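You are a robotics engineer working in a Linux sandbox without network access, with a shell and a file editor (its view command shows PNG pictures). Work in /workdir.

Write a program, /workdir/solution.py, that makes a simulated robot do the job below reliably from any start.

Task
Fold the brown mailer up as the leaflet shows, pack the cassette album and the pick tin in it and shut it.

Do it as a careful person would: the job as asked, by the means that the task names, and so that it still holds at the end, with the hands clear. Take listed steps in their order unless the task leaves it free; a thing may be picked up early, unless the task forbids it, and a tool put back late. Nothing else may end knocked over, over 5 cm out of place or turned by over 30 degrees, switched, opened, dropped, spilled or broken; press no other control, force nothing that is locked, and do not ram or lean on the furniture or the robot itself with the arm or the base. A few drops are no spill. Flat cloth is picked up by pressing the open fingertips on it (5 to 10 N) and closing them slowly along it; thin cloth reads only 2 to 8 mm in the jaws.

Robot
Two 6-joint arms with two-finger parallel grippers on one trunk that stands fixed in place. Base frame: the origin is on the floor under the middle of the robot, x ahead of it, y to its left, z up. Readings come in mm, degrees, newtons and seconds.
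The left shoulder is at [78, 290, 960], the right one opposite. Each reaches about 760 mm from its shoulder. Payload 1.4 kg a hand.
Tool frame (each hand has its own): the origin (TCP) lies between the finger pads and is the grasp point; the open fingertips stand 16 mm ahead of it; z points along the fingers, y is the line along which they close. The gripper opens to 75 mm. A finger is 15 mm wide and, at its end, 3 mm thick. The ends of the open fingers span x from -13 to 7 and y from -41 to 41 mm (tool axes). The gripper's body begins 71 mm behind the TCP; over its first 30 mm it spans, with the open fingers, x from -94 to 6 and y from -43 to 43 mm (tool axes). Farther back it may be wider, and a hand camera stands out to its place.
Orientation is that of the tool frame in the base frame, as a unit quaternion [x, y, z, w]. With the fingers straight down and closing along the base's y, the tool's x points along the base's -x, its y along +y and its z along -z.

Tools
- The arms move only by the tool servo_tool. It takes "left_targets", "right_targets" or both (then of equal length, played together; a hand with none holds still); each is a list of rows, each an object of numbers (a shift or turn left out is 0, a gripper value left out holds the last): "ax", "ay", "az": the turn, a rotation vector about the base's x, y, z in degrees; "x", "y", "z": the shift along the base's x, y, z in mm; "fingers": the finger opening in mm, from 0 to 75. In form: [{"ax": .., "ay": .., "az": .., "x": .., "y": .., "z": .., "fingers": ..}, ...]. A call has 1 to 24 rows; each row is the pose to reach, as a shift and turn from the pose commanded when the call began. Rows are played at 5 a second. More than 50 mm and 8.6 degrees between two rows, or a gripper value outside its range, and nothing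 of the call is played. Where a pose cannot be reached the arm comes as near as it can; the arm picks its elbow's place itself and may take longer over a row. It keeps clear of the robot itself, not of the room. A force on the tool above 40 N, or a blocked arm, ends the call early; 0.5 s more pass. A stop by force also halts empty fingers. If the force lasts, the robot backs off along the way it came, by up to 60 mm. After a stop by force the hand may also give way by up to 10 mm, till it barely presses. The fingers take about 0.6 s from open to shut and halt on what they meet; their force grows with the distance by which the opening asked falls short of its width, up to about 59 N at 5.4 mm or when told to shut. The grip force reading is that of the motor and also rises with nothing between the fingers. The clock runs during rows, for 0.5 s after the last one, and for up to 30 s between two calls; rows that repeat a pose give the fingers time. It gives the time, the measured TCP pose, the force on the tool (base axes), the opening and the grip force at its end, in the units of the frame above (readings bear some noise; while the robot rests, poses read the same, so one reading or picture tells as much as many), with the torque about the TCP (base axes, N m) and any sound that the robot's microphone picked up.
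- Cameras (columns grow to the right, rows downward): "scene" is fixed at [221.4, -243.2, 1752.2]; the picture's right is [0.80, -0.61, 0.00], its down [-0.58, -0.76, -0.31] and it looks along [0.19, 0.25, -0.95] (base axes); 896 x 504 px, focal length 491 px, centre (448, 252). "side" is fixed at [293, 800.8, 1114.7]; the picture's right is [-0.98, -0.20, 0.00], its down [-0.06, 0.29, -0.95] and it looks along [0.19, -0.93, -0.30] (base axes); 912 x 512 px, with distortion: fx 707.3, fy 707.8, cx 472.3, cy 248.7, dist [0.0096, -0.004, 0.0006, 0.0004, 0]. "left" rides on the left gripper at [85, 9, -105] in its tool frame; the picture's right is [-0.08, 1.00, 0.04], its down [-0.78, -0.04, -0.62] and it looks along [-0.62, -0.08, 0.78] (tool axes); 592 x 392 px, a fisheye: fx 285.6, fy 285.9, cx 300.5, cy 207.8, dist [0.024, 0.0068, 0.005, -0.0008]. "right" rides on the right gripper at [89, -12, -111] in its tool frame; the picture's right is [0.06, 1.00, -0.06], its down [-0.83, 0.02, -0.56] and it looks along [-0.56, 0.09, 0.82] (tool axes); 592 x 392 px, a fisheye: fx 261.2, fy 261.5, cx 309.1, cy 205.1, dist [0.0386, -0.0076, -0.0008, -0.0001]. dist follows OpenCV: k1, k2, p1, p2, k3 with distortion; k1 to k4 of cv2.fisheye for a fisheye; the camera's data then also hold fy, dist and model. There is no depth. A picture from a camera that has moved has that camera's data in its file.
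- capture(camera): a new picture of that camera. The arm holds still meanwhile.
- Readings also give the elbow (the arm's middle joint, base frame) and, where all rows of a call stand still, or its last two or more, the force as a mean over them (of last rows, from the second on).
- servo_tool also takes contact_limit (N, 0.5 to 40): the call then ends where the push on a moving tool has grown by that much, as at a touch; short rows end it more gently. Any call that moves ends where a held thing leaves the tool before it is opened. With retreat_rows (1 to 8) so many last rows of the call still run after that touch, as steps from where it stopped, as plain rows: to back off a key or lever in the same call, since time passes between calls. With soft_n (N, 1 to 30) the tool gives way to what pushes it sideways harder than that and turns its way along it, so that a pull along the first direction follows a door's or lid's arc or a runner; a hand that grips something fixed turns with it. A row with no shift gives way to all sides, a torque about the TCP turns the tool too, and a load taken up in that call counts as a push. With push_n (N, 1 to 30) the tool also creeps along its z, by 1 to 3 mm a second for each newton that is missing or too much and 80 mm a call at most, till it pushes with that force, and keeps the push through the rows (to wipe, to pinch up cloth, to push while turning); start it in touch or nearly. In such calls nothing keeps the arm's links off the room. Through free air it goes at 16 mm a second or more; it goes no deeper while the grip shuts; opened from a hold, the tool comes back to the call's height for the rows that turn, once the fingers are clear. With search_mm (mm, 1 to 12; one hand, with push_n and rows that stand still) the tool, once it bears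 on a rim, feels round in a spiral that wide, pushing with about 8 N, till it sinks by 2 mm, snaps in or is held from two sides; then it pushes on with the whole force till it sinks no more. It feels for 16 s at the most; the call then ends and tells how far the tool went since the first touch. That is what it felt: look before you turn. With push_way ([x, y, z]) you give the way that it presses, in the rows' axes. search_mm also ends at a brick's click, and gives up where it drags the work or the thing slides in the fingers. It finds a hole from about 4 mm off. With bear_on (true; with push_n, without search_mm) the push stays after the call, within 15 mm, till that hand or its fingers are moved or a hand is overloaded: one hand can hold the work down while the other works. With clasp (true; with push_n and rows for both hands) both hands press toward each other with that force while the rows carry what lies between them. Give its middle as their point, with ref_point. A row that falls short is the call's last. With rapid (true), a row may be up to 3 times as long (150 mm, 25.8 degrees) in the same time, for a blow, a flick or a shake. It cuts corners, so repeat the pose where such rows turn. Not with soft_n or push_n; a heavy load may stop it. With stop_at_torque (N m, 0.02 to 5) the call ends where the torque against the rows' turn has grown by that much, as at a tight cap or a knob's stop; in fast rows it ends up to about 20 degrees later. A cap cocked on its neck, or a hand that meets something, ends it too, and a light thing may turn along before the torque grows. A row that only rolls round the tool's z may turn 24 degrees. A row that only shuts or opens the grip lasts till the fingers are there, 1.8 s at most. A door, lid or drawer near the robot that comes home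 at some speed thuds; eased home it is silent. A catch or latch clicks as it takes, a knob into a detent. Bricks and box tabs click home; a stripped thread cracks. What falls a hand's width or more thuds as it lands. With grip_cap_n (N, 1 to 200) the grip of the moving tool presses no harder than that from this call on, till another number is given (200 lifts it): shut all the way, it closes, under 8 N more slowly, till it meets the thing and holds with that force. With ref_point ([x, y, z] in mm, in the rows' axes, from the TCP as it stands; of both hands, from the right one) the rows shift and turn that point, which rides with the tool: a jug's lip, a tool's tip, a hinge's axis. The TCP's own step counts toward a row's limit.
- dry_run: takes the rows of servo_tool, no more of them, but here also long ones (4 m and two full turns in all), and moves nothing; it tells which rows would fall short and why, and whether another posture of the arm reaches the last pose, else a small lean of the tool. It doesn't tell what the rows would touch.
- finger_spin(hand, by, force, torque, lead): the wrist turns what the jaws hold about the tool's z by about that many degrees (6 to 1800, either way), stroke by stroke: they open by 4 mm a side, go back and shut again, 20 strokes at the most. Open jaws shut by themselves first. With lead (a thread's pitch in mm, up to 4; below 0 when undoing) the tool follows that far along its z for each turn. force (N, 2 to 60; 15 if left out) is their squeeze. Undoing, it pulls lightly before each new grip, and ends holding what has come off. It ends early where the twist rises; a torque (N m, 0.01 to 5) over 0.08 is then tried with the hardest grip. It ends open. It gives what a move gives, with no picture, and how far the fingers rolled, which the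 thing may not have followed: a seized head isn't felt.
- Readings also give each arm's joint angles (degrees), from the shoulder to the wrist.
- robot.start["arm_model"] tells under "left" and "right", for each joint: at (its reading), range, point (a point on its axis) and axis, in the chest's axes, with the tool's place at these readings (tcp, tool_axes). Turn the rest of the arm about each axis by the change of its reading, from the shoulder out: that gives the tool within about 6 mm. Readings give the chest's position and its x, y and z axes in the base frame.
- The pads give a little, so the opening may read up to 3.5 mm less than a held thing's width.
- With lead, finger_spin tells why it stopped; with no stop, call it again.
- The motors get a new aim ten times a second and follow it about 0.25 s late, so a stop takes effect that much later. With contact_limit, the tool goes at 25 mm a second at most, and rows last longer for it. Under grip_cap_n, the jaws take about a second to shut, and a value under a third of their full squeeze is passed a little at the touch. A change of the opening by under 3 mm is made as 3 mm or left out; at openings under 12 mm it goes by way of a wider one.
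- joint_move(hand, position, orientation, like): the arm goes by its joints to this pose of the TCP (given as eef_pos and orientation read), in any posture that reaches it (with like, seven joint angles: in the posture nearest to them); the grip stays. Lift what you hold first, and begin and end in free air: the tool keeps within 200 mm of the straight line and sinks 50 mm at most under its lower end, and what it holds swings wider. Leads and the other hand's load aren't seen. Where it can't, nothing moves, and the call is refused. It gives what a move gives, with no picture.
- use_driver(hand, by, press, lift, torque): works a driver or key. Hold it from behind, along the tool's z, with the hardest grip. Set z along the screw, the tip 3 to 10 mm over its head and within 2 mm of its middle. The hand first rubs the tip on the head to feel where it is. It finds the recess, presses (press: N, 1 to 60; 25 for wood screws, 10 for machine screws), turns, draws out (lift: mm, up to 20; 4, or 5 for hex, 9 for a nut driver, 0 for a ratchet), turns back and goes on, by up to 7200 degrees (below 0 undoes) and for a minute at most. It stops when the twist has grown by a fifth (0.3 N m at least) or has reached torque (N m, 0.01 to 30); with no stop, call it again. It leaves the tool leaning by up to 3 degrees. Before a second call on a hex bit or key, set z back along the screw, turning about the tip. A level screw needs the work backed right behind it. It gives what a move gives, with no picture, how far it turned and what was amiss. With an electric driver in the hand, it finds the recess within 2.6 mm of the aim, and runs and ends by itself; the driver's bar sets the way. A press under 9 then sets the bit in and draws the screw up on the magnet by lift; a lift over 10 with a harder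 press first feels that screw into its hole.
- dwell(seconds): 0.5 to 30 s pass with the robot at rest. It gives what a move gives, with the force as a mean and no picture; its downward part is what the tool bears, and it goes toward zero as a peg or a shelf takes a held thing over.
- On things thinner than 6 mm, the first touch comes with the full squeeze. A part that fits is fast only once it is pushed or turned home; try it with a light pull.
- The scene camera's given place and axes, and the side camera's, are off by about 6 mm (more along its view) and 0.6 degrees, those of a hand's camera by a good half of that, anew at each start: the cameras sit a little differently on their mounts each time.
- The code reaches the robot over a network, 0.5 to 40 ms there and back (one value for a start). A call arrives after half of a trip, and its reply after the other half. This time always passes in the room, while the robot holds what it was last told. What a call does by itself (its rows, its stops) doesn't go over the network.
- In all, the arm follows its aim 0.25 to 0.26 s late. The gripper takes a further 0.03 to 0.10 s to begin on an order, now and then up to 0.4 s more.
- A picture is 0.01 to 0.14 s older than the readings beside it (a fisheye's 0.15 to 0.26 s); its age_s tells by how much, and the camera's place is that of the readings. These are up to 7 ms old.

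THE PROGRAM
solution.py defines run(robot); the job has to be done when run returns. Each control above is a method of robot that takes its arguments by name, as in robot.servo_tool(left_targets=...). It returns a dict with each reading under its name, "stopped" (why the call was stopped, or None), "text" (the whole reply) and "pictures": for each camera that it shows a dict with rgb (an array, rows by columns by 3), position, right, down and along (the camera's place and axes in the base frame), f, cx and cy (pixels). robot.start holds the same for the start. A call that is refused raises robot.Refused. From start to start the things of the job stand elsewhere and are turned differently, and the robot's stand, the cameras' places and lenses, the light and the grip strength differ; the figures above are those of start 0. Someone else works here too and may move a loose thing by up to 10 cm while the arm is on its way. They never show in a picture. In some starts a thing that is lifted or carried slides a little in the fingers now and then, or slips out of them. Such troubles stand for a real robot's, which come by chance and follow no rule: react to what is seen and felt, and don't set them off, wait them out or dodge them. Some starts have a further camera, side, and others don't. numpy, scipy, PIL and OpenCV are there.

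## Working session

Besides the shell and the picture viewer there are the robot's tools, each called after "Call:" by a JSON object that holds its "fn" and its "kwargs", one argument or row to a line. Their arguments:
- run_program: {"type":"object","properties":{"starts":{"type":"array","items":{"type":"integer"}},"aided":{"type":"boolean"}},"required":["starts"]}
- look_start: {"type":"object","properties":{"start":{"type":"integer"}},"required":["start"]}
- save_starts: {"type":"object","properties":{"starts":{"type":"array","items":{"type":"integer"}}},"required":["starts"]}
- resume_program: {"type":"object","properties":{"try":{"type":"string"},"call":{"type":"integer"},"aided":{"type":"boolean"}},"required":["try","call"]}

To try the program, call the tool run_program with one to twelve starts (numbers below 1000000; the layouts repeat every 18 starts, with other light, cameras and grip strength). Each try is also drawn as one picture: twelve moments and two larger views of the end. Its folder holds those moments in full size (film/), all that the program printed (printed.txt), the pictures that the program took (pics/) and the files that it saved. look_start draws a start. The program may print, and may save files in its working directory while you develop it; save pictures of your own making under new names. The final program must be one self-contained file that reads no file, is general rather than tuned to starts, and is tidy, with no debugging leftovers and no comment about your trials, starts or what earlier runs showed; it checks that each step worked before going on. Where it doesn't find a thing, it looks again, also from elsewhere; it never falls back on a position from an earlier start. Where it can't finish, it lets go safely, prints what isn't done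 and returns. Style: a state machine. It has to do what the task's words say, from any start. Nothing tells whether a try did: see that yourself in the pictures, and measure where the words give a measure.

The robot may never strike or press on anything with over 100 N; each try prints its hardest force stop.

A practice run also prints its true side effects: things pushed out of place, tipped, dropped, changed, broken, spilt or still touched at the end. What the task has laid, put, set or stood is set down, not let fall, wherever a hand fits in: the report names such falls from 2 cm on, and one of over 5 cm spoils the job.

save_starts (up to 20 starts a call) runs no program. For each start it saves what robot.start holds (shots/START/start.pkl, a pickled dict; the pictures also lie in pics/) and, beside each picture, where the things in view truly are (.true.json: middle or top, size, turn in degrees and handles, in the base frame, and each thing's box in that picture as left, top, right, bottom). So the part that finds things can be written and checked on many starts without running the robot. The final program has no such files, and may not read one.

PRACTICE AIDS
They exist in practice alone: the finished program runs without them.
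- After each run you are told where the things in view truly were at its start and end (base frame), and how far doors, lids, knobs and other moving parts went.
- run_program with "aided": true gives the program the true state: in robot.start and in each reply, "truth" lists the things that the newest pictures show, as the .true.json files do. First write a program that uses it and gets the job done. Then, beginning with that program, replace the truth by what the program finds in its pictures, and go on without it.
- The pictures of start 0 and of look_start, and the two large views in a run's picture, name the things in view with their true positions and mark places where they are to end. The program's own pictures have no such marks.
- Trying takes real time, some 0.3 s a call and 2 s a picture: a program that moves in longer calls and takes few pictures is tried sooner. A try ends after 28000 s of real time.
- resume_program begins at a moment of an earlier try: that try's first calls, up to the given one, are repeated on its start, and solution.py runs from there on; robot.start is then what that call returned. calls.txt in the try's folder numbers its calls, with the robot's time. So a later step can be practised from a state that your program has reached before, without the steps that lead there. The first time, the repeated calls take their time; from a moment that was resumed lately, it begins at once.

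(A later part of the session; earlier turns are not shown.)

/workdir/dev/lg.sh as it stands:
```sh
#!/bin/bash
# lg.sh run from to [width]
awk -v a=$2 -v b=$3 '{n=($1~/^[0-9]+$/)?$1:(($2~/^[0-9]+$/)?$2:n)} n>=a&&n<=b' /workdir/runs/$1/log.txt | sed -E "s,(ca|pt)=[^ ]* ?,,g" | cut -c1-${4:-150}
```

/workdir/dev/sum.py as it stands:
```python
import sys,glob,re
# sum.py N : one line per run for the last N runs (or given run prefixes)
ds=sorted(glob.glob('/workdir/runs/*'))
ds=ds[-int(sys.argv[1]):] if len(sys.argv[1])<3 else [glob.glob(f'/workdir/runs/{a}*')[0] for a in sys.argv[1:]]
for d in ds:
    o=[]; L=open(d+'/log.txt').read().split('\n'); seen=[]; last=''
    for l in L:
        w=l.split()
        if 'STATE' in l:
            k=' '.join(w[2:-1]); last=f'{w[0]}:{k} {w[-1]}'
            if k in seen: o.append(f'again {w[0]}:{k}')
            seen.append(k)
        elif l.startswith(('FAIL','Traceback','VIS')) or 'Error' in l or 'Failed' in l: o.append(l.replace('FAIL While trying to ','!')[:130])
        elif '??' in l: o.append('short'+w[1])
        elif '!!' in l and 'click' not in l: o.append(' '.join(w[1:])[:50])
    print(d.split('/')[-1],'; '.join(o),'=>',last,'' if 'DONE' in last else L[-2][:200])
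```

Call:
{"fn": "run_program", "kwargs": {
  "starts": [0,1,2,3,6,9,13,15],
  "aided": true
}}

```text
start 0: the program ran to its end; ended at 646 s after 352 calls; force stops 0; side effects: none; picture: runs/090_start0/film.png
truly, at the start (base frame, mm): brown mailer middle [386.0, 23.0, 739.0], turned -93.0 degrees; cassette album middle [509.0, 304.0, 771.0], turned -88.0 degrees; brown mailer inside top [390.0, 23.0, 740.0], turned -93.0 degrees; pick tin middle [470.0, -324.0, 746.0], turned 140.0 degrees; brown mailer left front ear middle [308.0, 147.0, 739.0], turned to -0.0 degrees (shut 90.0, open 0.0); brown mailer left outer wall middle [393.0, 151.0, 739.0], turned to -0.0 degrees (shut 90.0, open 0.0); brown mailer left wall top middle [394.0, 183.0, 739.0], turned to 0.0 degrees (shut 90.0, open 0.0); brown mailer front wall middle [301.0, 27.0, 739.0], turned to 0.0 degrees (shut 90.0, open 0.0); brown mailer left inner wall middle [396.0, 215.0, 739.0], turned to 0.0 degrees (shut 90.0, open 0.0); brown mailer left back ear middle [477.0, 139.0, 739.0], turned to 0.0 degrees (shut 90.0, open 0.0); brown mailer back wall middle [472.0, 19.0, 739.0], turned to -0.0 degrees (shut 90.0, open 0.0); brown mailer right front ear middle [296.0, -93.0, 739.0], turned to -0.0 degrees (shut 90.0, open 0.0); brown mailer right outer wall middle [380.0, -104.0, 739.0], turned to -0.0 degrees (shut 90.0, open 0.0); brown mailer left lid wing middle [562.0, 123.0, 739.0], turned to 0.0 degrees (shut 90.0, open 0.0); brown mailer lid middle [556.0, 15.0, 739.0], turned to -0.0 degrees (shut 90.0, open 0.0); brown mailer right wall top middle [378.0, -137.0, 739.0], turned to 0.0 degrees (shut 90.0, open 0.0)
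truly, at the end (base frame, mm): brown mailer middle [392.0, -13.0, 739.0], turned -90.0 degrees; cassette album middle [408.0, -20.0, 749.0], turned -91.0 degrees; brown mailer inside top [396.0, -13.0, 740.0], turned -90.0 degrees; pick tin middle [395.0, -13.0, 766.0], turned -180.0 degrees; brown mailer left wall top middle [393.0, 82.0, 798.0], turned to 80.8 degrees (shut 90.0, open 0.0); brown mailer right wall top middle [391.0, -109.0, 798.0], turned to 79.9 degrees (shut 90.0, open 0.0); brown mailer left outer wall middle [393.0, 85.0, 768.0], turned to 89.6 degrees (shut 90.0, open 0.0); brown mailer right outer wall middle [391.0, -112.0, 768.0], turned to 89.6 degrees (shut 90.0, open 0.0); brown mailer left inner wall middle [393.0, 78.0, 770.0], turned to 98.4 degrees (shut 90.0, open 0.0); brown mailer left lid wing middle [393.0, 74.0, 774.0], turned to 89.0 degrees (shut 90.0, open 0.0); brown mailer left back ear middle [424.0, 82.0, 766.0], turned to 89.5 degrees (shut 90.0, open 0.0); brown mailer right inner wall middle [391.0, -105.0, 770.0], turned to 99.2 degrees (shut 90.0, open 0.0); brown mailer left front ear middle [361.0, 82.0, 767.0], turned to 89.5 degrees (shut 90.0, open 0.0); brown mailer right lid wing middle [392.0, -101.0, 774.0], turned to 89.0 degrees (shut 90.0, open 0.0); brown mailer right back ear middle [422.0, -109.0, 766.0], turned to 89.5 degrees (shut 90.0, open 0.0); brown mailer right front ear middle [360.0, -108.0, 767.0], turned to 89.5 degrees (shut 90.0, open 0.0)
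truly, parts that move: brown mailer left front ear turns from 90 (shut) to 0 (open) degrees: -0 at the start, -34.4 to 155.5 on the way, 89.5 at the end; brown mailer left outer wall turns from 90 (shut) to 0 (open) degrees: -0 at the start, -0 to 90.4 on the way, 89.6 at the end; brown mailer left wall top turns from 90 (shut) to 0 (open) degrees: 0 at the start, 0 to 100.6 on the way, 80.8 at the end; brown mailer front wall turns from 90 (shut) to 0 (open) degrees: 0 at the start, 0 to 148.5 on the way, 89.3 at the end; brown mailer left inner wall turns from 90 (shut) to 0 (open) degrees: 0 at the start, -1.3 to 109.4 on the way, 98.4 at the end; brown mailer left back ear turns from 90 (shut) to 0 (open) degrees: 0 at the start, -4.4 to 157.7 on the way, 89.5 at the end; brown mailer back wall turns from 90 (shut) to 0 (open) degrees: -0 at the start, -0 to 142.4 on the way, 90.9 at the end; brown mailer right front ear turns from 90 (shut) to 0 (open) degrees: -0 at the start, -34.4 to 154.3 on the way, 89.5 at the end

start 1: the program ran to its end; ended at 557 s after 319 calls; force stops 0; side effects: none; picture: runs/090_start1/film.png
truly, at the start (base frame, mm): brown mailer middle [449.0, -113.0, 750.0], turned -90.0 degrees; cassette album middle [571.0, 206.0, 782.0], turned -89.0 degrees; brown mailer inside top [453.0, -113.0, 751.0], turned -90.0 degrees; pick tin middle [613.0, -450.0, 756.0], turned -142.0 degrees; brown mailer right inner wall middle [451.0, -301.0, 750.0], turned to 0.0 degrees (shut 90.0, open 0.0); brown mailer right front ear middle [363.0, -228.0, 750.0], turned to -0.0 degrees (shut 90.0, open 0.0); brown mailer right wall top middle [450.0, -268.0, 750.0], turned to 0.0 degrees (shut 90.0, open 0.0);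 brown mailer right outer wall middle [450.0, -235.0, 750.0], turned to -0.0 degrees (shut 90.0, open 0.0); brown mailer left inner wall middle [447.0, 75.0, 750.0], turned to 0.0 degrees (shut 90.0, open 0.0); hi-hat stand top cymbal middle [382.0, 816.0, 869.0], slid to -0.0 (shut 0.0, open 28.0); brown mailer left wall top middle [448.0, 42.0, 750.0], turned to 0.0 degrees (shut 90.0, open 0.0)
truly, at the end (base frame, mm): brown mailer middle [417.0, -4.0, 750.0], turned -110.0 degrees; cassette album middle [521.0, 328.0, 782.0], turned 0.0 degrees; brown mailer inside top [421.0, -5.0, 751.0], turned -110.0 degrees; pick tin middle [613.0, -450.0, 756.0], turned -142.0 degrees; brown mailer right wall top middle [373.0, -123.0, 800.0], turned to 55.9 degrees (shut 90.0, open 0.0); brown mailer left inner wall middle [482.0, 172.0, 751.0], turned to 1.0 degrees (shut 90.0, open 0.0); brown mailer left wall top middle [471.0, 141.0, 750.0], turned to 1.0 degrees (shut 90.0, open 0.0); brown mailer right lid wing middle [449.0, -117.0, 868.0], turned to 46.2 degrees (shut 90.0, open 0.0); brown mailer right inner wall middle [382.0, -100.0, 821.0], turned to 35.5 degrees (shut 90.0, open 0.0); brown mailer left lid wing middle [532.0, 62.0, 865.0], turned to 0.0 degrees (shut 90.0, open 0.0); brown mailer left front ear middle [415.0, 92.0, 781.0], turned to 87.5 degrees (shut 90.0, open 0.0); brown mailer left outer wall middle [459.0, 110.0, 750.0], turned to 0.4 degrees (shut 90.0, open 0.0); brown mailer left back ear middle [485.0, 67.0, 783.0], turned to 85.1 degrees (shut 90.0, open 0.0); brown mailer right outer wall middle [379.0, -107.0, 773.0], turned to 51.8 degrees (shut 90.0, open 0.0); brown mailer right back ear middle [423.0, -102.0, 783.0], turned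 to 85.3 degrees (shut 90.0, open 0.0); brown mailer right front ear middle [353.0, -75.0, 781.0], turned to 87.2 degrees (shut 90.0, open 0.0)
truly, parts that move: brown mailer right inner wall turns from 90 (shut) to 0 (open) degrees: 0 at the start, -4.1 to 63 on the way, 35.5 at the end; brown mailer right front ear turns from 90 (shut) to 0 (open) degrees: -0 at the start, -29.7 to 154.6 on the way, 87.2 at the end; brown mailer right wall top turns from 90 (shut) to 0 (open) degrees: 0 at the start, 0 to 104.8 on the way, 55.9 at the end; brown mailer right outer wall turns from 90 (shut) to 0 (open) degrees: -0 at the start, -0 to 90.5 on the way, 51.8 at the end; brown mailer left inner wall turns from 90 (shut) to 0 (open) degrees: 0 at the start, 0 to 1.1 on the way, 1 at the end; hi-hat stand top cymbal slides from 0 (shut) to 28 (open) mm: -0 at the start, -0 to -0 on the way, -0 at the end; brown mailer left wall top turns from 90 (shut) to 0 (open) degrees: 0 at the start, 0 to 1 on the way, 1 at the end; brown mailer front wall turns from 90 (shut) to 0 (open) degrees: 0 at the start, 0 to 147.4 on the way, 84.6 at the end

start 2: the program ran to its end; ended at 716 s after 395 calls; force stops 0; side effects: none; picture: runs/090_start2/film.png
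truly, at the start (base frame, mm): brown mailer middle [336.0, 31.0, 732.0], turned -83.0 degrees; cassette album middle [438.0, 333.0, 764.0], turned -77.0 degrees; brown mailer inside top [340.0, 31.0, 733.0], turned -83.0 degrees; pick tin middle [485.0, -270.0, 738.0], turned -80.0 degrees; brown mailer left inner wall middle [312.0, 216.0, 732.0], turned to 0.0 degrees (shut 90.0, open 0.0); brown mailer left wall top middle [316.0, 185.0, 732.0], turned to 0.0 degrees (shut 90.0, open 0.0); brown mailer right inner wall middle [360.0, -154.0, 732.0], turned to 0.0 degrees (shut 90.0, open 0.0); brown mailer left outer wall middle [320.0, 155.0, 732.0], turned to -0.0 degrees (shut 90.0, open 0.0); brown mailer left front ear middle [236.0, 139.0, 732.0], turned to -0.0 degrees (shut 90.0, open 0.0); brown mailer right wall top middle [356.0, -123.0, 732.0], turned to 0.0 degrees (shut 90.0, open 0.0); brown mailer left back ear middle [405.0, 161.0, 732.0], turned to 0.0 degrees (shut 90.0, open 0.0); brown mailer right front ear middle [267.0, -99.0, 732.0], turned to -0.0 degrees (shut 90.0, open 0.0); brown mailer right outer wall middle [352.0, -93.0, 732.0], turned to -0.0 degrees (shut 90.0, open 0.0)
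truly, at the end (base frame, mm): brown mailer middle [413.0, -3.0, 732.0], turned -91.0 degrees; cassette album middle [430.0, -9.0, 742.0], turned -93.0 degrees; brown mailer inside top [417.0, -3.0, 733.0], turned -91.0 degrees; pick tin middle [420.0, -6.0, 758.0], turned -2.0 degrees; brown mailer left wall top middle [415.0, 91.0, 788.0], turned to 80.3 degrees (shut 90.0, open 0.0); brown mailer right wall top middle [411.0, -97.0, 788.0], turned to 79.7 degrees (shut 90.0, open 0.0); brown mailer left outer wall middle [415.0, 95.0, 760.0], turned to 89.6 degrees (shut 90.0, open 0.0); brown mailer right outer wall middle [411.0, -100.0, 760.0], turned to 89.6 degrees (shut 90.0, open 0.0); brown mailer left inner wall middle [415.0, 88.0, 761.0], turned to 98.8 degrees (shut 90.0, open 0.0); brown mailer left lid wing middle [415.0, 83.0, 765.0], turned to 88.9 degrees (shut 90.0, open 0.0); brown mailer left back ear middle [448.0, 90.0, 758.0], turned to 89.5 degrees (shut 90.0, open 0.0); brown mailer left front ear middle [382.0, 92.0, 759.0], turned to 89.5 degrees (shut 90.0, open 0.0); brown mailer right inner wall middle [411.0, -93.0, 761.0], turned to 99.5 degrees (shut 90.0, open 0.0); brown mailer right lid wing middle [411.0, -89.0, 765.0], turned to 88.9 degrees (shut 90.0, open 0.0); brown mailer right front ear middle [377.0, -96.0, 759.0], turned to 89.5 degrees (shut 90.0, open 0.0); brown mailer right back ear middle [443.0, -97.0, 758.0], turned to 89.5 degrees (shut 90.0, open 0.0)
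truly, parts that move: brown mailer left inner wall turns from 90 (shut) to 0 (open) degrees: 0 at the start, -3.5 to 108.8 on the way, 98.8 at the end; brown mailer left wall top turns from 90 (shut) to 0 (open) degrees: 0 at the start, 0 to 103.1 on the way, 80.3 at the end; brown mailer right inner wall turns from 90 (shut) to 0 (open) degrees: 0 at the start, -3.3 to 106.8 on the way, 99.5 at the end; brown mailer left outer wall turns from 90 (shut) to 0 (open) degrees: -0 at the start, -0 to 90.6 on the way, 89.6 at the end; brown mailer left front ear turns from 90 (shut) to 0 (open) degrees: -0 at the start, -28.6 to 155.9 on the way, 89.5 at the end; brown mailer right wall top turns from 90 (shut) to 0 (open) degrees: 0 at the start, 0 to 103.4 on the way, 79.7 at the end; brown mailer left back ear turns from 90 (shut) to 0 (open) degrees: 0 at the start, -0.8 to 153.6 on the way, 89.5 at the end; brown mailer right front ear turns from 90 (shut) to 0 (open) degrees: -0 at the start, -28.6 to 153.6 on the way, 89.5 at the end

start 3: the program ran to its end; ended at 664 s after 362 calls; force stops 0; side effects: none; picture: runs/090_start3/film.png
truly, at the start (base frame, mm): brown mailer middle [350.0, 1.0, 741.0], turned -86.0 degrees; cassette album middle [410.0, 318.0, 773.0], turned -92.0 degrees; brown mailer inside top [353.0, 1.0, 742.0], turned -86.0 degrees; pick tin middle [463.0, -319.0, 747.0], turned 129.0 degrees; brown mailer left front ear middle [260.0, 118.0, 741.0], turned to -0.0 degrees (shut 90.0, open 0.0); brown mailer right front ear middle [275.0, -126.0, 741.0], turned to -0.0 degrees (shut 90.0, open 0.0); brown mailer right outer wall middle [358.0, -127.0, 741.0], turned to -0.0 degrees (shut 90.0, open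 0.0); brown mailer right wall top middle [360.0, -158.0, 741.0], turned to 0.0 degrees (shut 90.0, open 0.0); brown mailer right inner wall middle [362.0, -189.0, 741.0], turned to 0.0 degrees (shut 90.0, open 0.0); brown mailer front wall middle [267.0, -4.0, 741.0], turned to 0.0 degrees (shut 90.0, open 0.0); brown mailer left outer wall middle [342.0, 130.0, 741.0], turned to -0.0 degrees (shut 90.0, open 0.0); brown mailer left wall top middle [340.0, 161.0, 741.0], turned to 0.0 degrees (shut 90.0, open 0.0); brown mailer right back ear middle [440.0, -116.0, 741.0], turned to 0.0 degrees (shut 90.0, open 0.0); brown mailer left inner wall middle [338.0, 191.0, 741.0], turned to 0.0 degrees (shut 90.0, open 0.0); brown mailer left back ear middle [424.0, 128.0, 741.0], turned to 0.0 degrees (shut 90.0, open 0.0); brown mailer back wall middle [433.0, 6.0, 741.0], turned to -0.0 degrees (shut 90.0, open 0.0)
truly, at the end (base frame, mm): brown mailer middle [381.0, -15.0, 741.0], turned -89.0 degrees; cassette album middle [397.0, -16.0, 751.0], turned -88.0 degrees; brown mailer inside top [385.0, -15.0, 742.0], turned -89.0 degrees; pick tin middle [389.0, -14.0, 768.0], turned -179.0 degrees; brown mailer right wall top middle [383.0, -113.0, 797.0], turned to 80.3 degrees (shut 90.0, open 0.0); brown mailer left wall top middle [379.0, 83.0, 797.0], turned to 80.1 degrees (shut 90.0, open 0.0); brown mailer right outer wall middle [383.0, -116.0, 769.0], turned to 89.6 degrees (shut 90.0, open 0.0); brown mailer left outer wall middle [379.0, 86.0, 769.0], turned to 89.6 degrees (shut 90.0, open 0.0); brown mailer right inner wall middle [383.0, -109.0, 770.0], turned to 98.9 degrees (shut 90.0, open 0.0); brown mailer right lid wing middle [383.0, -105.0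, 774.0], turned to 88.9 degrees (shut 90.0, open 0.0); brown mailer right front ear middle [352.0, -113.0, 768.0], turned to 89.5 degrees (shut 90.0, open 0.0); brown mailer left back ear middle [410.0, 83.0, 767.0], turned to 89.5 degrees (shut 90.0, open 0.0); brown mailer right back ear middle [414.0, -112.0, 767.0], turned to 89.5 degrees (shut 90.0, open 0.0); brown mailer left inner wall middle [379.0, 79.0, 770.0], turned to 99.0 degrees (shut 90.0, open 0.0); brown mailer left lid wing middle [380.0, 75.0, 774.0], turned to 88.9 degrees (shut 90.0, open 0.0); brown mailer left front ear middle [348.0, 82.0, 768.0], turned to 89.5 degrees (shut 90.0, open 0.0)
truly, parts that move: brown mailer left front ear turns from 90 (shut) to 0 (open) degrees: -0 at the start, -34.5 to 156.7 on the way, 89.5 at the end; brown mailer right front ear turns from 90 (shut) to 0 (open) degrees: -0 at the start, -34.5 to 157.4 on the way, 89.5 at the end; brown mailer right outer wall turns from 90 (shut) to 0 (open) degrees: -0 at the start, -0 to 90.6 on the way, 89.6 at the end; brown mailer right wall top turns from 90 (shut) to 0 (open) degrees: 0 at the start, 0 to 99.4 on the way, 80.3 at the end; brown mailer right inner wall turns from 90 (shut) to 0 (open) degrees: 0 at the start, -1.3 to 109.7 on the way, 98.9 at the end; brown mailer front wall turns from 90 (shut) to 0 (open) degrees: 0 at the start, 0 to 148.5 on the way, 89.2 at the end; brown mailer left outer wall turns from 90 (shut) to 0 (open) degrees: -0 at the start, -0 to 90.5 on the way, 89.6 at the end; brown mailer left wall top turns from 90 (shut) to 0 (open) degrees: 0 at the start, 0 to 102.3 on the way, 80.1 at the end

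start 6: the program ran to its end; ended at 129 s after 81 calls; force stops 0; side effects: none; picture: runs/090_start6/film.png
truly, at the start (base frame, mm): brown mailer middle [357.0, 89.0, 749.0], turned -93.0 degrees; cassette album middle [508.0, 390.0, 781.0], turned -86.0 degrees; brown mailer inside top [361.0, 89.0, 750.0], turned -93.0 degrees; pick tin middle [443.0, -272.0, 755.0], turned -27.0 degrees; brown mailer left outer wall middle [364.0, 206.0, 749.0], turned to 0.0 degrees (shut 90.0, open 0.0); brown mailer left wall top middle [366.0, 237.0, 749.0], turned to 0.0 degrees (shut 90.0, open 0.0); brown mailer left front ear middle [274.0, 207.0, 749.0], turned to -0.0 degrees (shut 90.0, open 0.0); brown mailer left inner wall middle [368.0, 268.0, 749.0], turned to 0.0 degrees (shut 90.0, open 0.0); brown mailer left back ear middle [453.0, 196.0, 749.0], turned to 0.0 degrees (shut 90.0, open 0.0); brown mailer front wall middle [266.0, 94.0, 749.0], turned to 0.0 degrees (shut 90.0, open 0.0); brown mailer right front ear middle [261.0, -18.0, 749.0], turned to -0.0 degrees (shut 90.0, open 0.0); brown mailer right wall top middle [348.0, -59.0, 749.0], turned to 0.0 degrees (shut 90.0, open 0.0); brown mailer right inner wall middle [346.0, -90.0, 749.0], turned to 0.0 degrees (shut 90.0, open 0.0); brown mailer back wall middle [448.0, 83.0, 749.0], turned to -0.0 degrees (shut 90.0, open 0.0); brown mailer right outer wall middle [350.0, -28.0, 749.0], turned to 0.0 degrees (shut 90.0, open 0.0); brown mailer left lid wing middle [544.0, 176.0, 749.0], turned to 0.0 degrees (shut 90.0, open 0.0)
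truly, at the end (base frame, mm): brown mailer middle [359.0, 87.0, 749.0], turned -94.0 degrees; cassette album middle [508.0, 390.0, 781.0], turned -86.0 degrees; brown mailer inside top [363.0, 86.0, 750.0], turned -94.0 degrees; pick tin middle [447.0, -320.0, 755.0], turned 2.0 degrees; brown mailer left inner wall middle [370.0, 265.0, 749.0], turned to -0.0 degrees (shut 90.0, open 0.0); brown mailer right inner wall middle [348.0, -92.0, 749.0], turned to -0.0 degrees (shut 90.0, open 0.0); brown mailer left wall top middle [368.0, 234.0, 749.0], turned to -0.0 degrees (shut 90.0, open 0.0); brown mailer right wall top middle [350.0, -61.0, 749.0], turned to -0.0 degrees (shut 90.0, open 0.0); brown mailer left outer wall middle [366.0, 203.0, 749.0], turned to 0.0 degrees (shut 90.0, open 0.0); brown mailer right outer wall middle [352.0, -30.0, 749.0], turned to 0.0 degrees (shut 90.0, open 0.0); brown mailer left front ear middle [277.0, 205.0, 749.0], turned to 0.0 degrees (shut 90.0, open 0.0); brown mailer right front ear middle [262.0, -20.0, 749.0], turned to 0.0 degrees (shut 90.0, open 0.0); brown mailer right back ear middle [441.0, -32.0, 749.0], turned to 0.0 degrees (shut 90.0, open 0.0); brown mailer left back ear middle [456.0, 194.0, 749.0], turned to 0.1 degrees (shut 90.0, open 0.0); brown mailer right lid wing middle [534.0, -23.0, 749.0], turned to 0.0 degrees (shut 90.0, open 0.0); brown mailer left lid wing middle [546.0, 173.0, 749.0], turned to 0.0 degrees (shut 90.0, open 0.0)
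truly, parts that move: brown mailer left outer wall turns from 90 (shut) to 0 (open) degrees: 0 at the start, 0 to 0 on the way, 0 at the end; brown mailer left wall top turns from 90 (shut) to 0 (open) degrees: 0 at the start, 0 to 0 on the way, -0 at the end; brown mailer left front ear turns from 90 (shut) to 0 (open) degrees: -0 at the start, -0 to -0 on the way, 0 at the end; brown mailer left inner wall turns from 90 (shut) to 0 (open) degrees: 0 at the start, 0 to 0 on the way, -0 at the end; brown mailer left back ear turns from 90 (shut) to 0 (open) degrees: 0 at the start, 0 to 0.1 on the way, 0.1 at the end; brown mailer front wall turns from 90 (shut) to 0 (open) degrees: 0 at the start, 0 to 0 on the way, 0 at the end; brown mailer right front ear turns from 90 (shut) to 0 (open) degrees: -0 at the start, -0 to -0 on the way, 0 at the end; brown mailer right wall top turns from 90 (shut) to 0 (open) degrees: 0 at the start, 0 to 0 on the way, -0 at the end

start 9: the program ran to its end; ended at 530 s after 303 calls; force stops 0; side effects: none; picture: runs/090_start9/film.png
truly, at the start (base frame, mm): brown mailer middle [417.0, -45.0, 744.0], turned -89.0 degrees; cassette album middle [451.0, 272.0, 779.0], turned -82.0 degrees; brown mailer inside top [421.0, -45.0, 745.0], turned -89.0 degrees; pick tin middle [508.0, -384.0, 751.0], turned -33.0 degrees; brown mailer right front ear middle [332.0, -167.0, 744.0], turned to -0.0 degrees (shut 90.0, open 0.0); brown mailer right outer wall middle [418.0, -175.0, 744.0], turned to -0.0 degrees (shut 90.0, open 0.0); brown mailer right wall top middle [419.0, -209.0, 744.0], turned to 0.0 degrees (shut 90.0, open 0.0); brown mailer right inner wall middle [419.0, -242.0, 744.0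], turned to 0.0 degrees (shut 90.0, open 0.0); brown mailer left front ear middle [330.0, 76.0, 744.0], turned to -0.0 degrees (shut 90.0, open 0.0); brown mailer front wall middle [330.0, -45.0, 744.0], turned to 0.0 degrees (shut 90.0, open 0.0); brown mailer left wall top middle [416.0, 119.0, 744.0], turned to 0.0 degrees (shut 90.0, open 0.0); brown mailer left outer wall middle [416.0, 85.0, 744.0], turned to -0.0 degrees (shut 90.0, open 0.0); brown mailer right back ear middle [505.0, -165.0, 744.0], turned to 0.0 degrees (shut 90.0, open 0.0); brown mailer left inner wall middle [415.0, 152.0, 744.0], turned to 0.0 degrees (shut 90.0, open 0.0); brown mailer back wall middle [505.0, -44.0, 744.0], turned to -0.0 degrees (shut 90.0, open 0.0); brown mailer left back ear middle [503.0, 77.0, 744.0], turned to 0.0 degrees (shut 90.0, open 0.0)
truly, at the end (base frame, mm): brown mailer middle [418.0, -13.0, 744.0], turned -112.0 degrees; cassette album middle [460.0, 343.0, 779.0], turned -1.0 degrees; brown mailer inside top [421.0, -15.0, 745.0], turned -112.0 degrees; pick tin middle [508.0, -384.0, 751.0], turned -33.0 degrees; brown mailer right wall top middle [366.0, -139.0, 795.0], turned to 54.7 degrees (shut 90.0, open 0.0); brown mailer right inner wall middle [377.0, -113.0, 812.0], turned to 46.6 degrees (shut 90.0, open 0.0); brown mailer left inner wall middle [493.0, 169.0, 746.0], turned to 1.2 degrees (shut 90.0, open 0.0); brown mailer right lid wing middle [443.0, -136.0, 862.0], turned to 44.9 degrees (shut 90.0, open 0.0); brown mailer left wall top middle [480.0, 138.0, 744.0], turned to 1.1 degrees (shut 90.0, open 0.0); brown mailer left lid wing middle [538.0, 57.0, 858.0], turned to 0.1 degrees (shut 90.0, open 0.0); brown mailer right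 outer wall middle [373.0, -123.0, 768.0], turned to 52.0 degrees (shut 90.0, open 0.0); brown mailer left front ear middle [423.0, 90.0, 775.0], turned to 85.4 degrees (shut 90.0, open 0.0); brown mailer left outer wall middle [467.0, 107.0, 744.0], turned to 0.3 degrees (shut 90.0, open 0.0); brown mailer left back ear middle [491.0, 63.0, 778.0], turned to 84.8 degrees (shut 90.0, open 0.0); brown mailer right back ear middle [417.0, -119.0, 778.0], turned to 85.9 degrees (shut 90.0, open 0.0); brown mailer right front ear middle [349.0, -90.0, 775.0], turned to 88.6 degrees (shut 90.0, open 0.0)
truly, parts that move: brown mailer right front ear turns from 90 (shut) to 0 (open) degrees: -0 at the start, -37.3 to 157 on the way, 88.6 at the end; brown mailer right outer wall turns from 90 (shut) to 0 (open) degrees: -0 at the start, -0 to 90.6 on the way, 52 at the end; brown mailer right wall top turns from 90 (shut) to 0 (open) degrees: 0 at the start, 0 to 102.9 on the way, 54.7 at the end; brown mailer right inner wall turns from 90 (shut) to 0 (open) degrees: 0 at the start, -1.9 to 80.9 on the way, 46.6 at the end; brown mailer left front ear turns from 90 (shut) to 0 (open) degrees: -0 at the start, -37.3 to 152.7 on the way, 85.4 at the end; brown mailer front wall turns from 90 (shut) to 0 (open) degrees: 0 at the start, 0 to 149.2 on the way, 85.6 at the end; brown mailer left wall top turns from 90 (shut) to 0 (open) degrees: 0 at the start, 0 to 1.1 on the way, 1.1 at the end; brown mailer left outer wall turns from 90 (shut) to 0 (open) degrees: -0 at the start, -0 to 2.1 on the way, 0.3 at the end

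start 13: the program ran to its end; ended at 658 s after 367 calls; force stops 0; side effects: none; picture: runs/090_start13/film.png
truly, at the start (base frame, mm): brown mailer middle [437.0, 77.0, 744.0], turned -89.0 degrees; cassette album middle [494.0, 377.0, 777.0], turned -79.0 degrees; brown mailer inside top [441.0, 77.0, 745.0], turned -89.0 degrees; pick tin middle [520.0, -260.0, 751.0], turned 12.0 degrees; brown mailer right front ear middle [357.0, -49.0, 744.0], turned to -0.0 degrees (shut 90.0, open 0.0); brown mailer right wall top middle [441.0, -86.0, 744.0], turned to 0.0 degrees (shut 90.0, open 0.0); brown mailer right inner wall middle [442.0, -117.0, 744.0], turned to 0.0 degrees (shut 90.0, open 0.0); brown mailer right outer wall middle [440.0, -54.0, 744.0], turned to -0.0 degrees (shut 90.0, open 0.0); brown mailer front wall middle [353.0, 75.0, 744.0], turned to 0.0 degrees (shut 90.0, open 0.0); brown mailer left front ear middle [351.0, 199.0, 744.0], turned to -0.0 degrees (shut 90.0, open 0.0); brown mailer right back ear middle [523.0, -45.0, 744.0], turned to 0.0 degrees (shut 90.0, open 0.0); brown mailer left outer wall middle [434.0, 208.0, 744.0], turned to -0.0 degrees (shut 90.0, open 0.0); brown mailer left wall top middle [433.0, 240.0, 744.0], turned to 0.0 degrees (shut 90.0, open 0.0); brown mailer left inner wall middle [432.0, 271.0, 744.0], turned to 0.0 degrees (shut 90.0, open 0.0); brown mailer back wall middle [521.0, 79.0, 744.0], turned to -0.0 degrees (shut 90.0, open 0.0); brown mailer left back ear middle [516.0, 203.0, 744.0], turned to 0.0 degrees (shut 90.0, open 0.0)
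truly, at the end (base frame, mm): brown mailer middle [407.0, 4.0, 744.0], turned -90.0 degrees; cassette album middle [422.0, 6.0, 754.0], turned -87.0 degrees; brown mailer inside top [411.0, 4.0, 745.0], turned -90.0 degrees; pick tin middle [409.0, 6.0, 771.0], turned 1.0 degrees; brown mailer left wall top middle [407.0, 104.0, 801.0], turned to 79.9 degrees (shut 90.0, open 0.0); brown mailer right wall top middle [407.0, -95.0, 801.0], turned to 80.3 degrees (shut 90.0, open 0.0); brown mailer left outer wall middle [407.0, 107.0, 772.0], turned to 89.6 degrees (shut 90.0, open 0.0); brown mailer left lid wing middle [406.0, 96.0, 780.0], turned to 88.8 degrees (shut 90.0, open 0.0); brown mailer left inner wall middle [407.0, 100.0, 774.0], turned to 99.3 degrees (shut 90.0, open 0.0); brown mailer left back ear middle [437.0, 104.0, 770.0], turned to 89.5 degrees (shut 90.0, open 0.0); brown mailer right outer wall middle [407.0, -98.0, 772.0], turned to 89.6 degrees (shut 90.0, open 0.0); brown mailer left front ear middle [376.0, 104.0, 771.0], turned to 89.5 degrees (shut 90.0, open 0.0); brown mailer right lid wing middle [407.0, -87.0, 780.0], turned to 88.8 degrees (shut 90.0, open 0.0); brown mailer right inner wall middle [407.0, -91.0, 774.0], turned to 98.9 degrees (shut 90.0, open 0.0); brown mailer right back ear middle [438.0, -95.0, 770.0], turned to 89.5 degrees (shut 90.0, open 0.0); brown mailer right front ear middle [376.0, -95.0, 771.0], turned to 89.5 degrees (shut 90.0, open 0.0)
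truly, parts that move: brown mailer right front ear turns from 90 (shut) to 0 (open) degrees: -0 at the start, -30.7 to 156.7 on the way, 89.5 at the end; brown mailer right wall top turns from 90 (shut) to 0 (open) degrees: 0 at the start, 0 to 103.5 on the way, 80.3 at the end; brown mailer right inner wall turns from 90 (shut) to 0 (open) degrees: 0 at the start, -3.4 to 108.3 on the way, 98.9 at the end; brown mailer right outer wall turns from 90 (shut) to 0 (open) degrees: -0 at the start, -0 to 90.5 on the way, 89.6 at the end; brown mailer front wall turns from 90 (shut) to 0 (open) degrees: 0 at the start, 0 to 147.7 on the way, 89.4 at the end; brown mailer left front ear turns from 90 (shut) to 0 (open) degrees: -0 at the start, -30.7 to 157.7 on the way, 89.5 at the end; brown mailer right back ear turns from 90 (shut) to 0 (open) degrees: 0 at the start, -18.4 to 152.5 on the way, 89.5 at the end; brown mailer left outer wall turns from 90 (shut) to 0 (open) degrees: -0 at the start, -0 to 90.4 on the way, 89.6 at the end

start 15: the program ran to its end; ended at 658 s after 358 calls; force stops 0; side effects: none; picture: runs/090_start15/film.png
truly, at the start (base frame, mm): brown mailer middle [395.0, 54.0, 732.0], turned -86.0 degrees; cassette album middle [452.0, 348.0, 763.0], turned -77.0 degrees; brown mailer inside top [399.0, 54.0, 733.0], turned -86.0 degrees; pick tin middle [528.0, -348.0, 738.0], turned -162.0 degrees; brown mailer right front ear middle [317.0, -72.0, 732.0], turned to -0.0 degrees (shut 90.0, open 0.0); brown mailer right wall top middle [408.0, -104.0, 732.0], turned to 0.0 degrees (shut 90.0, open 0.0); brown mailer right inner wall middle [410.0, -137.0, 732.0], turned to 0.0 degrees (shut 90.0, open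 0.0); brown mailer right outer wall middle [405.0, -72.0, 732.0], turned to -0.0 degrees (shut 90.0, open 0.0); brown mailer front wall middle [307.0, 47.0, 732.0], turned to 0.0 degrees (shut 90.0, open 0.0); brown mailer right back ear middle [492.0, -58.0, 732.0], turned to 0.0 degrees (shut 90.0, open 0.0); brown mailer back wall middle [484.0, 61.0, 732.0], turned to -0.0 degrees (shut 90.0, open 0.0); brown mailer right lid wing middle [580.0, -39.0, 732.0], turned to 0.0 degrees (shut 90.0, open 0.0); snare drum first tension screw middle [484.0, 760.0, 694.0], turned to -0.0 degrees (shut 0.0, open 360.0); brown mailer left front ear middle [299.0, 166.0, 732.0], turned to -0.0 degrees (shut 90.0, open 0.0); brown mailer left inner wall middle [380.0, 244.0, 732.0], turned to 0.0 degrees (shut 90.0, open 0.0); brown mailer left outer wall middle [385.0, 179.0, 732.0], turned to -0.0 degrees (shut 90.0, open 0.0)
truly, at the end (base frame, mm): brown mailer middle [407.0, 8.0, 732.0], turned -90.0 degrees; cassette album middle [431.0, 7.0, 741.0], turned -90.0 degrees; brown mailer inside top [411.0, 8.0, 733.0], turned -90.0 degrees; pick tin middle [414.0, 2.0, 757.0], turned 179.0 degrees; brown mailer left wall top middle [407.0, 101.0, 792.0], turned to 80.0 degrees (shut 90.0, open 0.0); brown mailer right wall top middle [407.0, -85.0, 791.0], turned to 81.3 degrees (shut 90.0, open 0.0); brown mailer left outer wall middle [407.0, 104.0, 762.0], turned to 89.6 degrees (shut 90.0, open 0.0); brown mailer left inner wall middle [407.0, 97.0, 763.0], turned to 99.2 degrees (shut 90.0, open 0.0); brown mailer left lid wing middle [408.0, 93.0, 767.0], turned to 89.0 degrees (shut 90.0, open 0.0); brown mailer left back ear middle [440.0, 101.0, 760.0], turned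 to 89.5 degrees (shut 90.0, open 0.0); brown mailer right outer wall middle [407.0, -88.0, 762.0], turned to 89.6 degrees (shut 90.0, open 0.0); brown mailer left front ear middle [374.0, 101.0, 760.0], turned to 89.5 degrees (shut 90.0, open 0.0); brown mailer right inner wall middle [407.0, -81.0, 763.0], turned to 98.0 degrees (shut 90.0, open 0.0); brown mailer right lid wing middle [408.0, -77.0, 767.0], turned to 89.0 degrees (shut 90.0, open 0.0); brown mailer right back ear middle [440.0, -85.0, 760.0], turned to 89.5 degrees (shut 90.0, open 0.0); brown mailer right front ear middle [374.0, -85.0, 760.0], turned to 89.5 degrees (shut 90.0, open 0.0)
truly, parts that move: brown mailer right front ear turns from 90 (shut) to 0 (open) degrees: -0 at the start, -34.6 to 154.9 on the way, 89.5 at the end; brown mailer right wall top turns from 90 (shut) to 0 (open) degrees: 0 at the start, -0.1 to 103.2 on the way, 81.3 at the end; brown mailer right inner wall turns from 90 (shut) to 0 (open) degrees: 0 at the start, -3.6 to 108.3 on the way, 98 at the end; brown mailer right outer wall turns from 90 (shut) to 0 (open) degrees: -0 at the start, -0 to 90.6 on the way, 89.6 at the end; brown mailer front wall turns from 90 (shut) to 0 (open) degrees: 0 at the start, 0 to 148.6 on the way, 89.3 at the end; brown mailer right back ear turns from 90 (shut) to 0 (open) degrees: 0 at the start, -14.6 to 152.5 on the way, 89.5 at the end; brown mailer back wall turns from 90 (shut) to 0 (open) degrees: -0 at the start, -0 to 141.8 on the way, 90.8 at the end; brown mailer right lid wing turns from 90 (shut) to 0 (open) degrees: 0 at the start, -3 to 161.9 on the way, 89 at the end
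```

```bash
cd /workdir && python3 dev/sum.py 8
```

```text
090_start0  => 352:DONE t=646 
090_start1 again 49:HOOK_WING; again 229:LOCK_SIDE right; again 273:LOCK_SIDE right; again 317:LOCK_SIDE right => 317:LOCK_SIDE right t=551 END bm=[417,-4,750]-110/0 ca=[521,328,782]0/0 pt=[613,-450,756]-142/0 riw=36 rfe=87 rwt=56 row=52 liw=1 lwt=1 F=85 rbe=85 B=84 rlw=46 lfe=88 lbe=85 L=-8
090_start13  => 367:DONE t=658 
090_start15 again 69:LIFT_LID => 358:DONE t=658 
090_start2 again 65:HOOK_WING; again 285:LOCK_SIDE left => 395:DONE t=716 
090_start3 again 321:FOLD_WING left; again 328:FOLD_WING left => 362:DONE t=664 
090_start6 again 49:HOOK_WING; again 64:HOOK_WING; again 79:HOOK_WING => 79:HOOK_WING t=122 END bm=[359,87,749]-94/0 ca=[508,390,781]-86/0 pt=[447,-320,755]2/0
090_start9 again 217:LOCK_SIDE right; 254 stopped in row 5 (right hand): the held thing ; again 261:LOCK_SIDE right; again 301:LOCK_SIDE right => 301:LOCK_SIDE right t=524 END bm=[418,-13,744]-112/0 ca=[460,343,779]-1/0 pt=[508,-384,751]-33/0 rfe=89 row=52 rwt=55 riw=47 lfe=85 F=86 lwt=1 rbe=86 liw=1 B=83 lbe=85 rlw=45 L=-1
```

```bash
cd /workdir && dev/lg.sh 090_start6 34 49 130; echo; dev/lg.sh 090_start1 203 229 130; echo;  dev/lg.sh 090_start9 192 210 130; echo; dev/lg.sh 090_start2 268 305 130
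```

```text
34 AID (-0.1 -0.1 -0.4) [112] 
34 STATE HOOK_WING t=52
35 travel l(160 57 14) g75 e(-1 2 -1) F(0 0 1)  
36 pin l(157 53 0) g75 e(-5 -2 -3) F(-5 5 24)  bm=[357,88,749]-93/0
37 travel r(177 116 12) g30 e(0 0 -2) F(0 0 1)  
40 AID (-0.1 1.0 -0.4) [52] 
41 hook r(174 120 0) g30 e(-2 3 -1) F(-3 1 3)  
42 hook r(178 104 4) g30 e(1 -6 4) F(-3 3 1)  
43 hook r(184 67 15) g30 e(7 -37 15) F(-2 3 1)  
44 hook r(183 63 50) g30 e(6 -18 9) F(-3 2 0)  bm=[358,88,749]-93/0
45 hook r(178 120 42) g30 e(1 -1 1) F(3 -2 -1)  
46 unpin l(161 49 63) g75 e(4 -4 3) F(0 0 -1)  bm=[358,87,749]-94/0
49 AID (0.2 0.2 0.1) [75] 
49 STATE HOOK_WING t=78

203 roll_side r(-3 74 59) g51 e(-4 -4 2) F(0 3 4)  riw=26 rfe=91 rwt=52 row=90 rbe=99
204 let_go l(-57 39 35) g2 e(3 0 2) F(-2 2 1)  bm=[422,-23,750]-89/0 riw=27
206 let_go l(-55 72 81) g32 e(2 0 2) F(0 0 -1)  bm=[422,-22,750]-89/0 low=0
207 travel l(58 91 83) g35 e(3 0 2) F(-1 0 0)  
208 hold_ear l(32 91 38) g35 e(-3 0 -2) F(2 -1 -1)  
210 hold_ear l(13 103 19) g2 e(-9 3 -5) F(1 1 4)  bm=[419,-22,750]-87/0 riw=16 rfe=88 rwt=74 row=83 rbe=89 rlw=12 lbe=71
211 hold_ear l(16 103 24) g2 e(1 0 1) F(0 1 0)  rlw=23
212 tuck_side r(-3 71 49) g41 e(0 -3 1) F(0 1 0)  bm=[419,-20,750]-87/0 riw=18 rfe=89 rwt=91 row=88 rlw=40 lbe=72
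213 tuck_side r(-1 71 47) g38 e(5 -4 3) F(-1 2 1)  bm=[421,-19,750]-86/0 riw=25 rwt=94 row=89 F=85 rlw=67
214 tuck_side r(1 77 28) g41 e(9 -3 7) F(-4 2 9)  bm=[421,-19,750]-85/0 riw=49 rfe=90 rwt=98 row=90 F=86 rbe=90 rlw=78 lbe=71
216 tuck_side r(7 86 27) g35 e(14 -5 11) F(-4 -3 11)  bm=[423,-22,750]-84/0 riw=57 lbe=69
218 tuck_side r(9 87 24) g35 e(16 -4 11) F(-7 0 14)  bm=[424,-24,750]-83/0 riw=58 rlw=75 lbe=68
220 tuck_side r(10 89 24) g36 e(17 -3 12) F(-7 1 15)  bm=[425,-24,750]-82/0 riw=60
222 tuck_side r(-39 77 84) g34 e(-14 0 -9) F(1 0 -8)  bm=[416,-32,781]-103/11 riw=50 rfe=89 rwt=90 row=88 lwt=1 F=85 rbe=89 rlw=77
223 let_go l(37 71 50) g2 e(5 -8 8) F(1 2 2)  bm=[421,-37,786]-103/13 rwt=89 B=84 rlw=78 low=1 lbe=88
225 let_go l(-14 90 96) g32 e(-2 -1 -1) F(2 -1 0)  bm=[428,-29,794]-102/13 rlw=79 lbe=85
226 travel l(-1 200 112) g60 e(-1 0 2) F(-2 0 0)  L=-7
229 AID (0.0 0.1 -0.1) [12] 
229 STATE LOCK_SIDE right t=417

192 let_go l(-59 46 34) g3 e(0 -2 1) F(-3 5 7)  
194 let_go l(-57 80 78) g32 e(2 1 0) F(0 0 -1)  riw=27
195 travel l(55 100 80) g36 e(1 0 -1) F(0 0 0)  
196 hold_ear l(33 100 41) g36 e(-1 0 1) F(0 0 1)  
198 hold_ear l(17 110 25) g2 e(-4 2 -1) F(-4 3 11)  bm=[409,-9,744]-89/0 rfe=89 row=84 rwt=74 riw=17 rbe=89 lbe=72 rlw=23
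199 hold_ear l(22 109 31) g2 e(3 0 4) F(0 0 0)  bm=[410,-10,745]-90/1 rwt=75
200 tuck_side r(-2 80 50) g43 e(1 -2 0) F(0 1 -1)  bm=[408,-7,744]-89/0 row=87 rwt=92 riw=20 low=0 lbe=73 rlw=40
201 tuck_side r(-1 80 46) g38 e(5 -3 2) F(-1 3 2)  bm=[409,-6,744]-89/0 row=89 rwt=96 riw=29 rlw=68
202 tuck_side r(-1 86 24) g41 e(7 -1 4) F(-1 3 5)  bm=[410,-7,744]-88/0 riw=56 F=86 lbe=72
204 tuck_side r(4 95 22) g35 e(11 -5 6) F(-3 -3 7)  bm=[412,-10,744]-87/0 riw=64 lbe=70
206 tuck_side r(6 97 19) g35 e(13 -3 9) F(-9 1 20)  bm=[413,-11,744]-86/0 rwt=95 riw=66 rbe=90 lbe=69 rlw=75
208 tuck_side r(8 96 16) g35 e(15 -4 11) F(-7 1 20)  rfe=91 row=90 rwt=90 riw=71 rbe=91
210 tuck_side r(-42 86 78) g34 e(-15 2 -8) F(1 0 -8)  bm=[403,-19,775]-105/10 rfe=89 row=88 rwt=89 riw=62 lwt=1 low=2 rbe=89 lbe=8

269 AID (-0.5 -0.0 0.1) [76] 
269 STATE LOCK_SIDE left t=484
270 travel l(-1 164 45) g49 e(0 1 -2) F(0 0 1)  bm=[408,-1,733]-91/1
271 roll_side l(-4 86 54) g46 e(-4 0 1) F(1 0 0)  bm=[410,-4,732]-92/0 liw=4 lwt=84 low=82 lfe=89 lbe=89 llw=1 F=89
272 tuck_side l(-3 79 50) g37 e(0 -3 4) F(-1 1 1)  liw=6 lwt=94 low=90 lfe=90 lbe=90
273 tuck_side l(-1 79 47) g34 e(5 -4 5) F(-2 2 3)  liw=13 lwt=99
274 tuck_side l(0 82 26) g37 e(8 -4 7) F(-1 2 4)  liw=46 lwt=100
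276 tuck_side l(0 92 26) g19 e(7 -4 10) F(-4 3 11)  liw=98 lwt=73 low=91 lfe=93 lbe=93
278 tuck_side l(0 93 22) g19 e(7 -3 9) F(-4 1 17)  liw=101 lwt=71 low=90 lfe=92 lbe=92
280 tuck_side l(1 93 19) g19 e(8 -3 10) F(-4 2 20)  liw=102
282 tuck_side l(-34 77 87) g30 e(3 -5 4) F(1 -1 -1)  bm=[410,-3,732]-92/0 liw=58 lwt=57 low=52 lfe=88 lbe=86
285 AID (-0.5 0.2 0.0) [46] 
285 STATE LOCK_SIDE left t=513
286 travel l(-1 165 47) g48 e(0 1 0) F(0 0 0)  
287 roll_side l(-4 87 50) g45 e(-4 1 -3) F(1 1 -1)  bm=[412,-6,732]-93/0 low=74 lbe=88
288 tuck_side l(-2 81 49) g37 e(1 -1 3) F(0 1 -1)  low=86 lfe=89 lbe=89
289 tuck_side l(-1 80 47) g34 e(5 -3 5) F(0 2 1)  bm=[412,-5,732]-93/0 liw=61 lwt=62 low=88
290 tuck_side l(-4 82 25) g37 e(4 -4 5) F(-1 2 2)  liw=74 lwt=76 low=90 lfe=90 lbe=90
292 tuck_side l(-4 95 23) g14 e(3 -1 7) F(-2 2 11)  liw=109 lwt=71
   !! 294 {'heard': 'click, click'}
294 tuck_side l(-3 96 17) g15 e(4 -1 7) F(-5 2 14)  liw=100 lwt=80
296 tuck_side l(-39 77 87) g30 e(2 -6 5) F(0 0 -1)  liw=99
299 AID (-0.2 -0.4 0.1) [47] 
299 STATE PACK cassette t=539
300 travel l(3 197 114) g59 e(3 -3 4) F(-1 0 0)  B=89
301 let_go r(-59 40 26) g2 e(2 -2 1) F(-2 3 6)  bm=[412,-4,732]-93/0 F=90
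303 let_go r(-56 74 66) g32 e(2 0 -2) F(0 0 -1)  
304 travel r(2 197 110) g60 e(2 -3 0) F(-1 0 0)  
305 travel l(1 364 90) g54 e(-2 1 -1) F(0 0 1)  
```

```bash
cd /workdir && dev/lg.sh 090_start1 41 45 110; dev/lg.sh 090_start1 56 60 110; echo; dev/lg.sh 090_start2 57 61 110; dev/lg.sh 090_start2 72 76 110; echo; dev/lg.sh 090_start3 314 335 120; echo; dev/lg.sh 090_start15 49 69 120
```

```text
41 hook r(173 124 0) g30 e(-7 1 -2) F(-4 0 9)  
42 hook r(173 118 1) g30 e(-6 2 1) F(-5 5 8)  
43 hook r(174 109 2) g31 e(-6 -7 2) F(-4 8 6)  
44 hook r(179 75 45) g30 e(0 -16 1) F(0 0 -1)  rlw=5
45 hook r(177 129 42) g30 e(-3 -2 -2) F(4 -1 0)  
56 hook r(175 126 0) g30 e(-5 3 -2) F(-3 0 7)  rlw=2
57 hook r(175 120 1) g30 e(-5 4 1) F(-1 4 8)  rlw=1
58 hook r(175 108 2) g31 e(-4 -8 3) F(-1 7 6)  rlw=4
59 hook r(176 85 46) g30 e(-3 -6 2) F(-2 2 -1)  bm=[449,-113,750]-89/0 rlw=63
60 hook r(178 132 42) g30 e(-1 1 -2) F(4 0 0)  rlw=31

57 hook r(167 129 -1) g30 e(-3 5 -3) F(-1 0 7)  
58 hook r(168 121 0) g31 e(-3 4 1) F(0 4 8)  
59 hook r(168 110 2) g31 e(-2 -7 3) F(0 7 5)  
60 hook r(175 82 42) g30 e(4 -12 3) F(-3 1 0)  
61 hook r(170 135 37) g30 e(0 1 -2) F(2 -1 -1)  
72 hook r(169 124 0) g30 e(-2 0 -2) F(-1 0 6)  
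73 hook r(172 112 1) g30 e(2 -5 2) F(-3 3 1)  
74 hook r(172 109 2) g31 e(1 -4 3) F(-4 9 0)  rlw=1
75 hook r(172 77 43) g30 e(1 -13 4) F(-3 2 1)  rlw=26
76 hook r(170 128 38) g30 e(0 -1 -1) F(3 -1 0)  

314 AID (0.0 -1.2 0.9) [68, 69] 
315 travel l(83 150 122) g13 e(0 1 1) F(-2 0 0)  
316 fold_wing l(67 90 109) g61 e(13 0 2) F(4 5 1)  bm=[386,-9,743]-89/2 F=91 llw=16 L=13
317 fold_wing l(57 65 108) g14 e(9 3 2) F(1 10 3)  bm=[390,-13,743]-92/2 llw=19 L=14
318 fold_wing l(55 147 137) g65 e(1 0 0) F(0 0 -1)  bm=[384,-10,741]-88/0 F=90 B=91 llw=7 rlw=88 L=3
321 AID (0.2 0.7 -0.1) [111] 
321 STATE FOLD_WING left t=583
322 travel l(80 148 118) g13 e(-2 -1 -3) F(0 0 1)  
323 fold_wing l(69 91 113) g62 e(15 1 5) F(4 4 1)  bm=[384,-10,743]-89/2 F=91 llw=15 L=15
324 fold_wing l(57 65 110) g14 e(9 3 4) F(1 7 2)  bm=[386,-12,742]-90/2 llw=19 L=14
325 fold_wing l(58 146 140) g62 e(4 -1 3) F(0 0 -1)  bm=[382,-9,741]-88/0 F=90 llw=11 L=4
328 AID (0.4 0.2 0.1) [95] 
328 STATE FOLD_WING left t=596
329 travel l(84 148 123) g13 e(2 -1 1) F(0 0 1)  
330 fold_wing l(54 92 105) g62 e(0 2 -2) F(0 3 1)  bm=[384,-10,741]-89/0 llw=90
331 fold_wing l(51 65 106) g14 e(3 3 0) F(-1 3 0)  bm=[386,-11,741]-90/0 llw=156 L=5
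332 fold_wing l(56 148 139) g65 e(1 1 3) F(0 0 -1)  bm=[386,-12,741]-90/0 B=90 llw=84 L=3
335 AID (0.0 0.2 0.1) [60] 
335 STATE BEND_TUCK left t=609

49 AID (-1.2 1.1 0.4) [85] 
49 STATE LIFT_LID t=77
50 travel l(-10 53 16) g64 e(2 -2 1) F(0 0 1)  
51 pin l(-14 57 3) g64 e(-2 2 0) F(1 1 20)  
52 travel r(179 135 22) g36 e(4 0 2) F(-1 0 0)  
53 take_wing r(174 104 18) g36 e(-1 -2 -2) F(0 1 0)  bm=[396,54,732]-86/0 rlw=22
56 lift_lid r(94 110 106) g2 e(2 4 -8) F(2 1 -1)  bm=[392,51,732]-88/0 B=55 rlw=40 L=8
57 lift_lid r(151 105 75) g2 e(1 -1 0) F(-1 0 -1)  bm=[397,54,732]-85/0 B=33 L=-1
58 unpin l(-9 56 66) g64 e(5 -2 3) F(1 0 -1)  bm=[395,55,733]-86/1 B=30 rlw=39 lfe=1 low=1 L=0
59 travel l(0 202 110) g62 e(0 2 0) F(2 0 -1)  bm=[395,56,733]-86/1
60 drag r(147 105 72) g2 e(-4 -2 -3) F(2 0 -1)  bm=[399,-3,733]-91/1 B=28 rlw=38 L=1
63 AID (0.0 0.1 0.1) [285, 67] 
64 let_go r(150 108 69) g2 e(-2 -2 -2) F(-1 1 0)  bm=[398,-3,733]-91/1
66 let_go r(127 139 84) g30 e(-2 0 -3) F(2 0 -1)  bm=[380,1,732]-97/0 B=27 rlw=21
69 AID (0.1 -0.6 0.1) [287, 69] 
69 STATE LIFT_LID t=110
```

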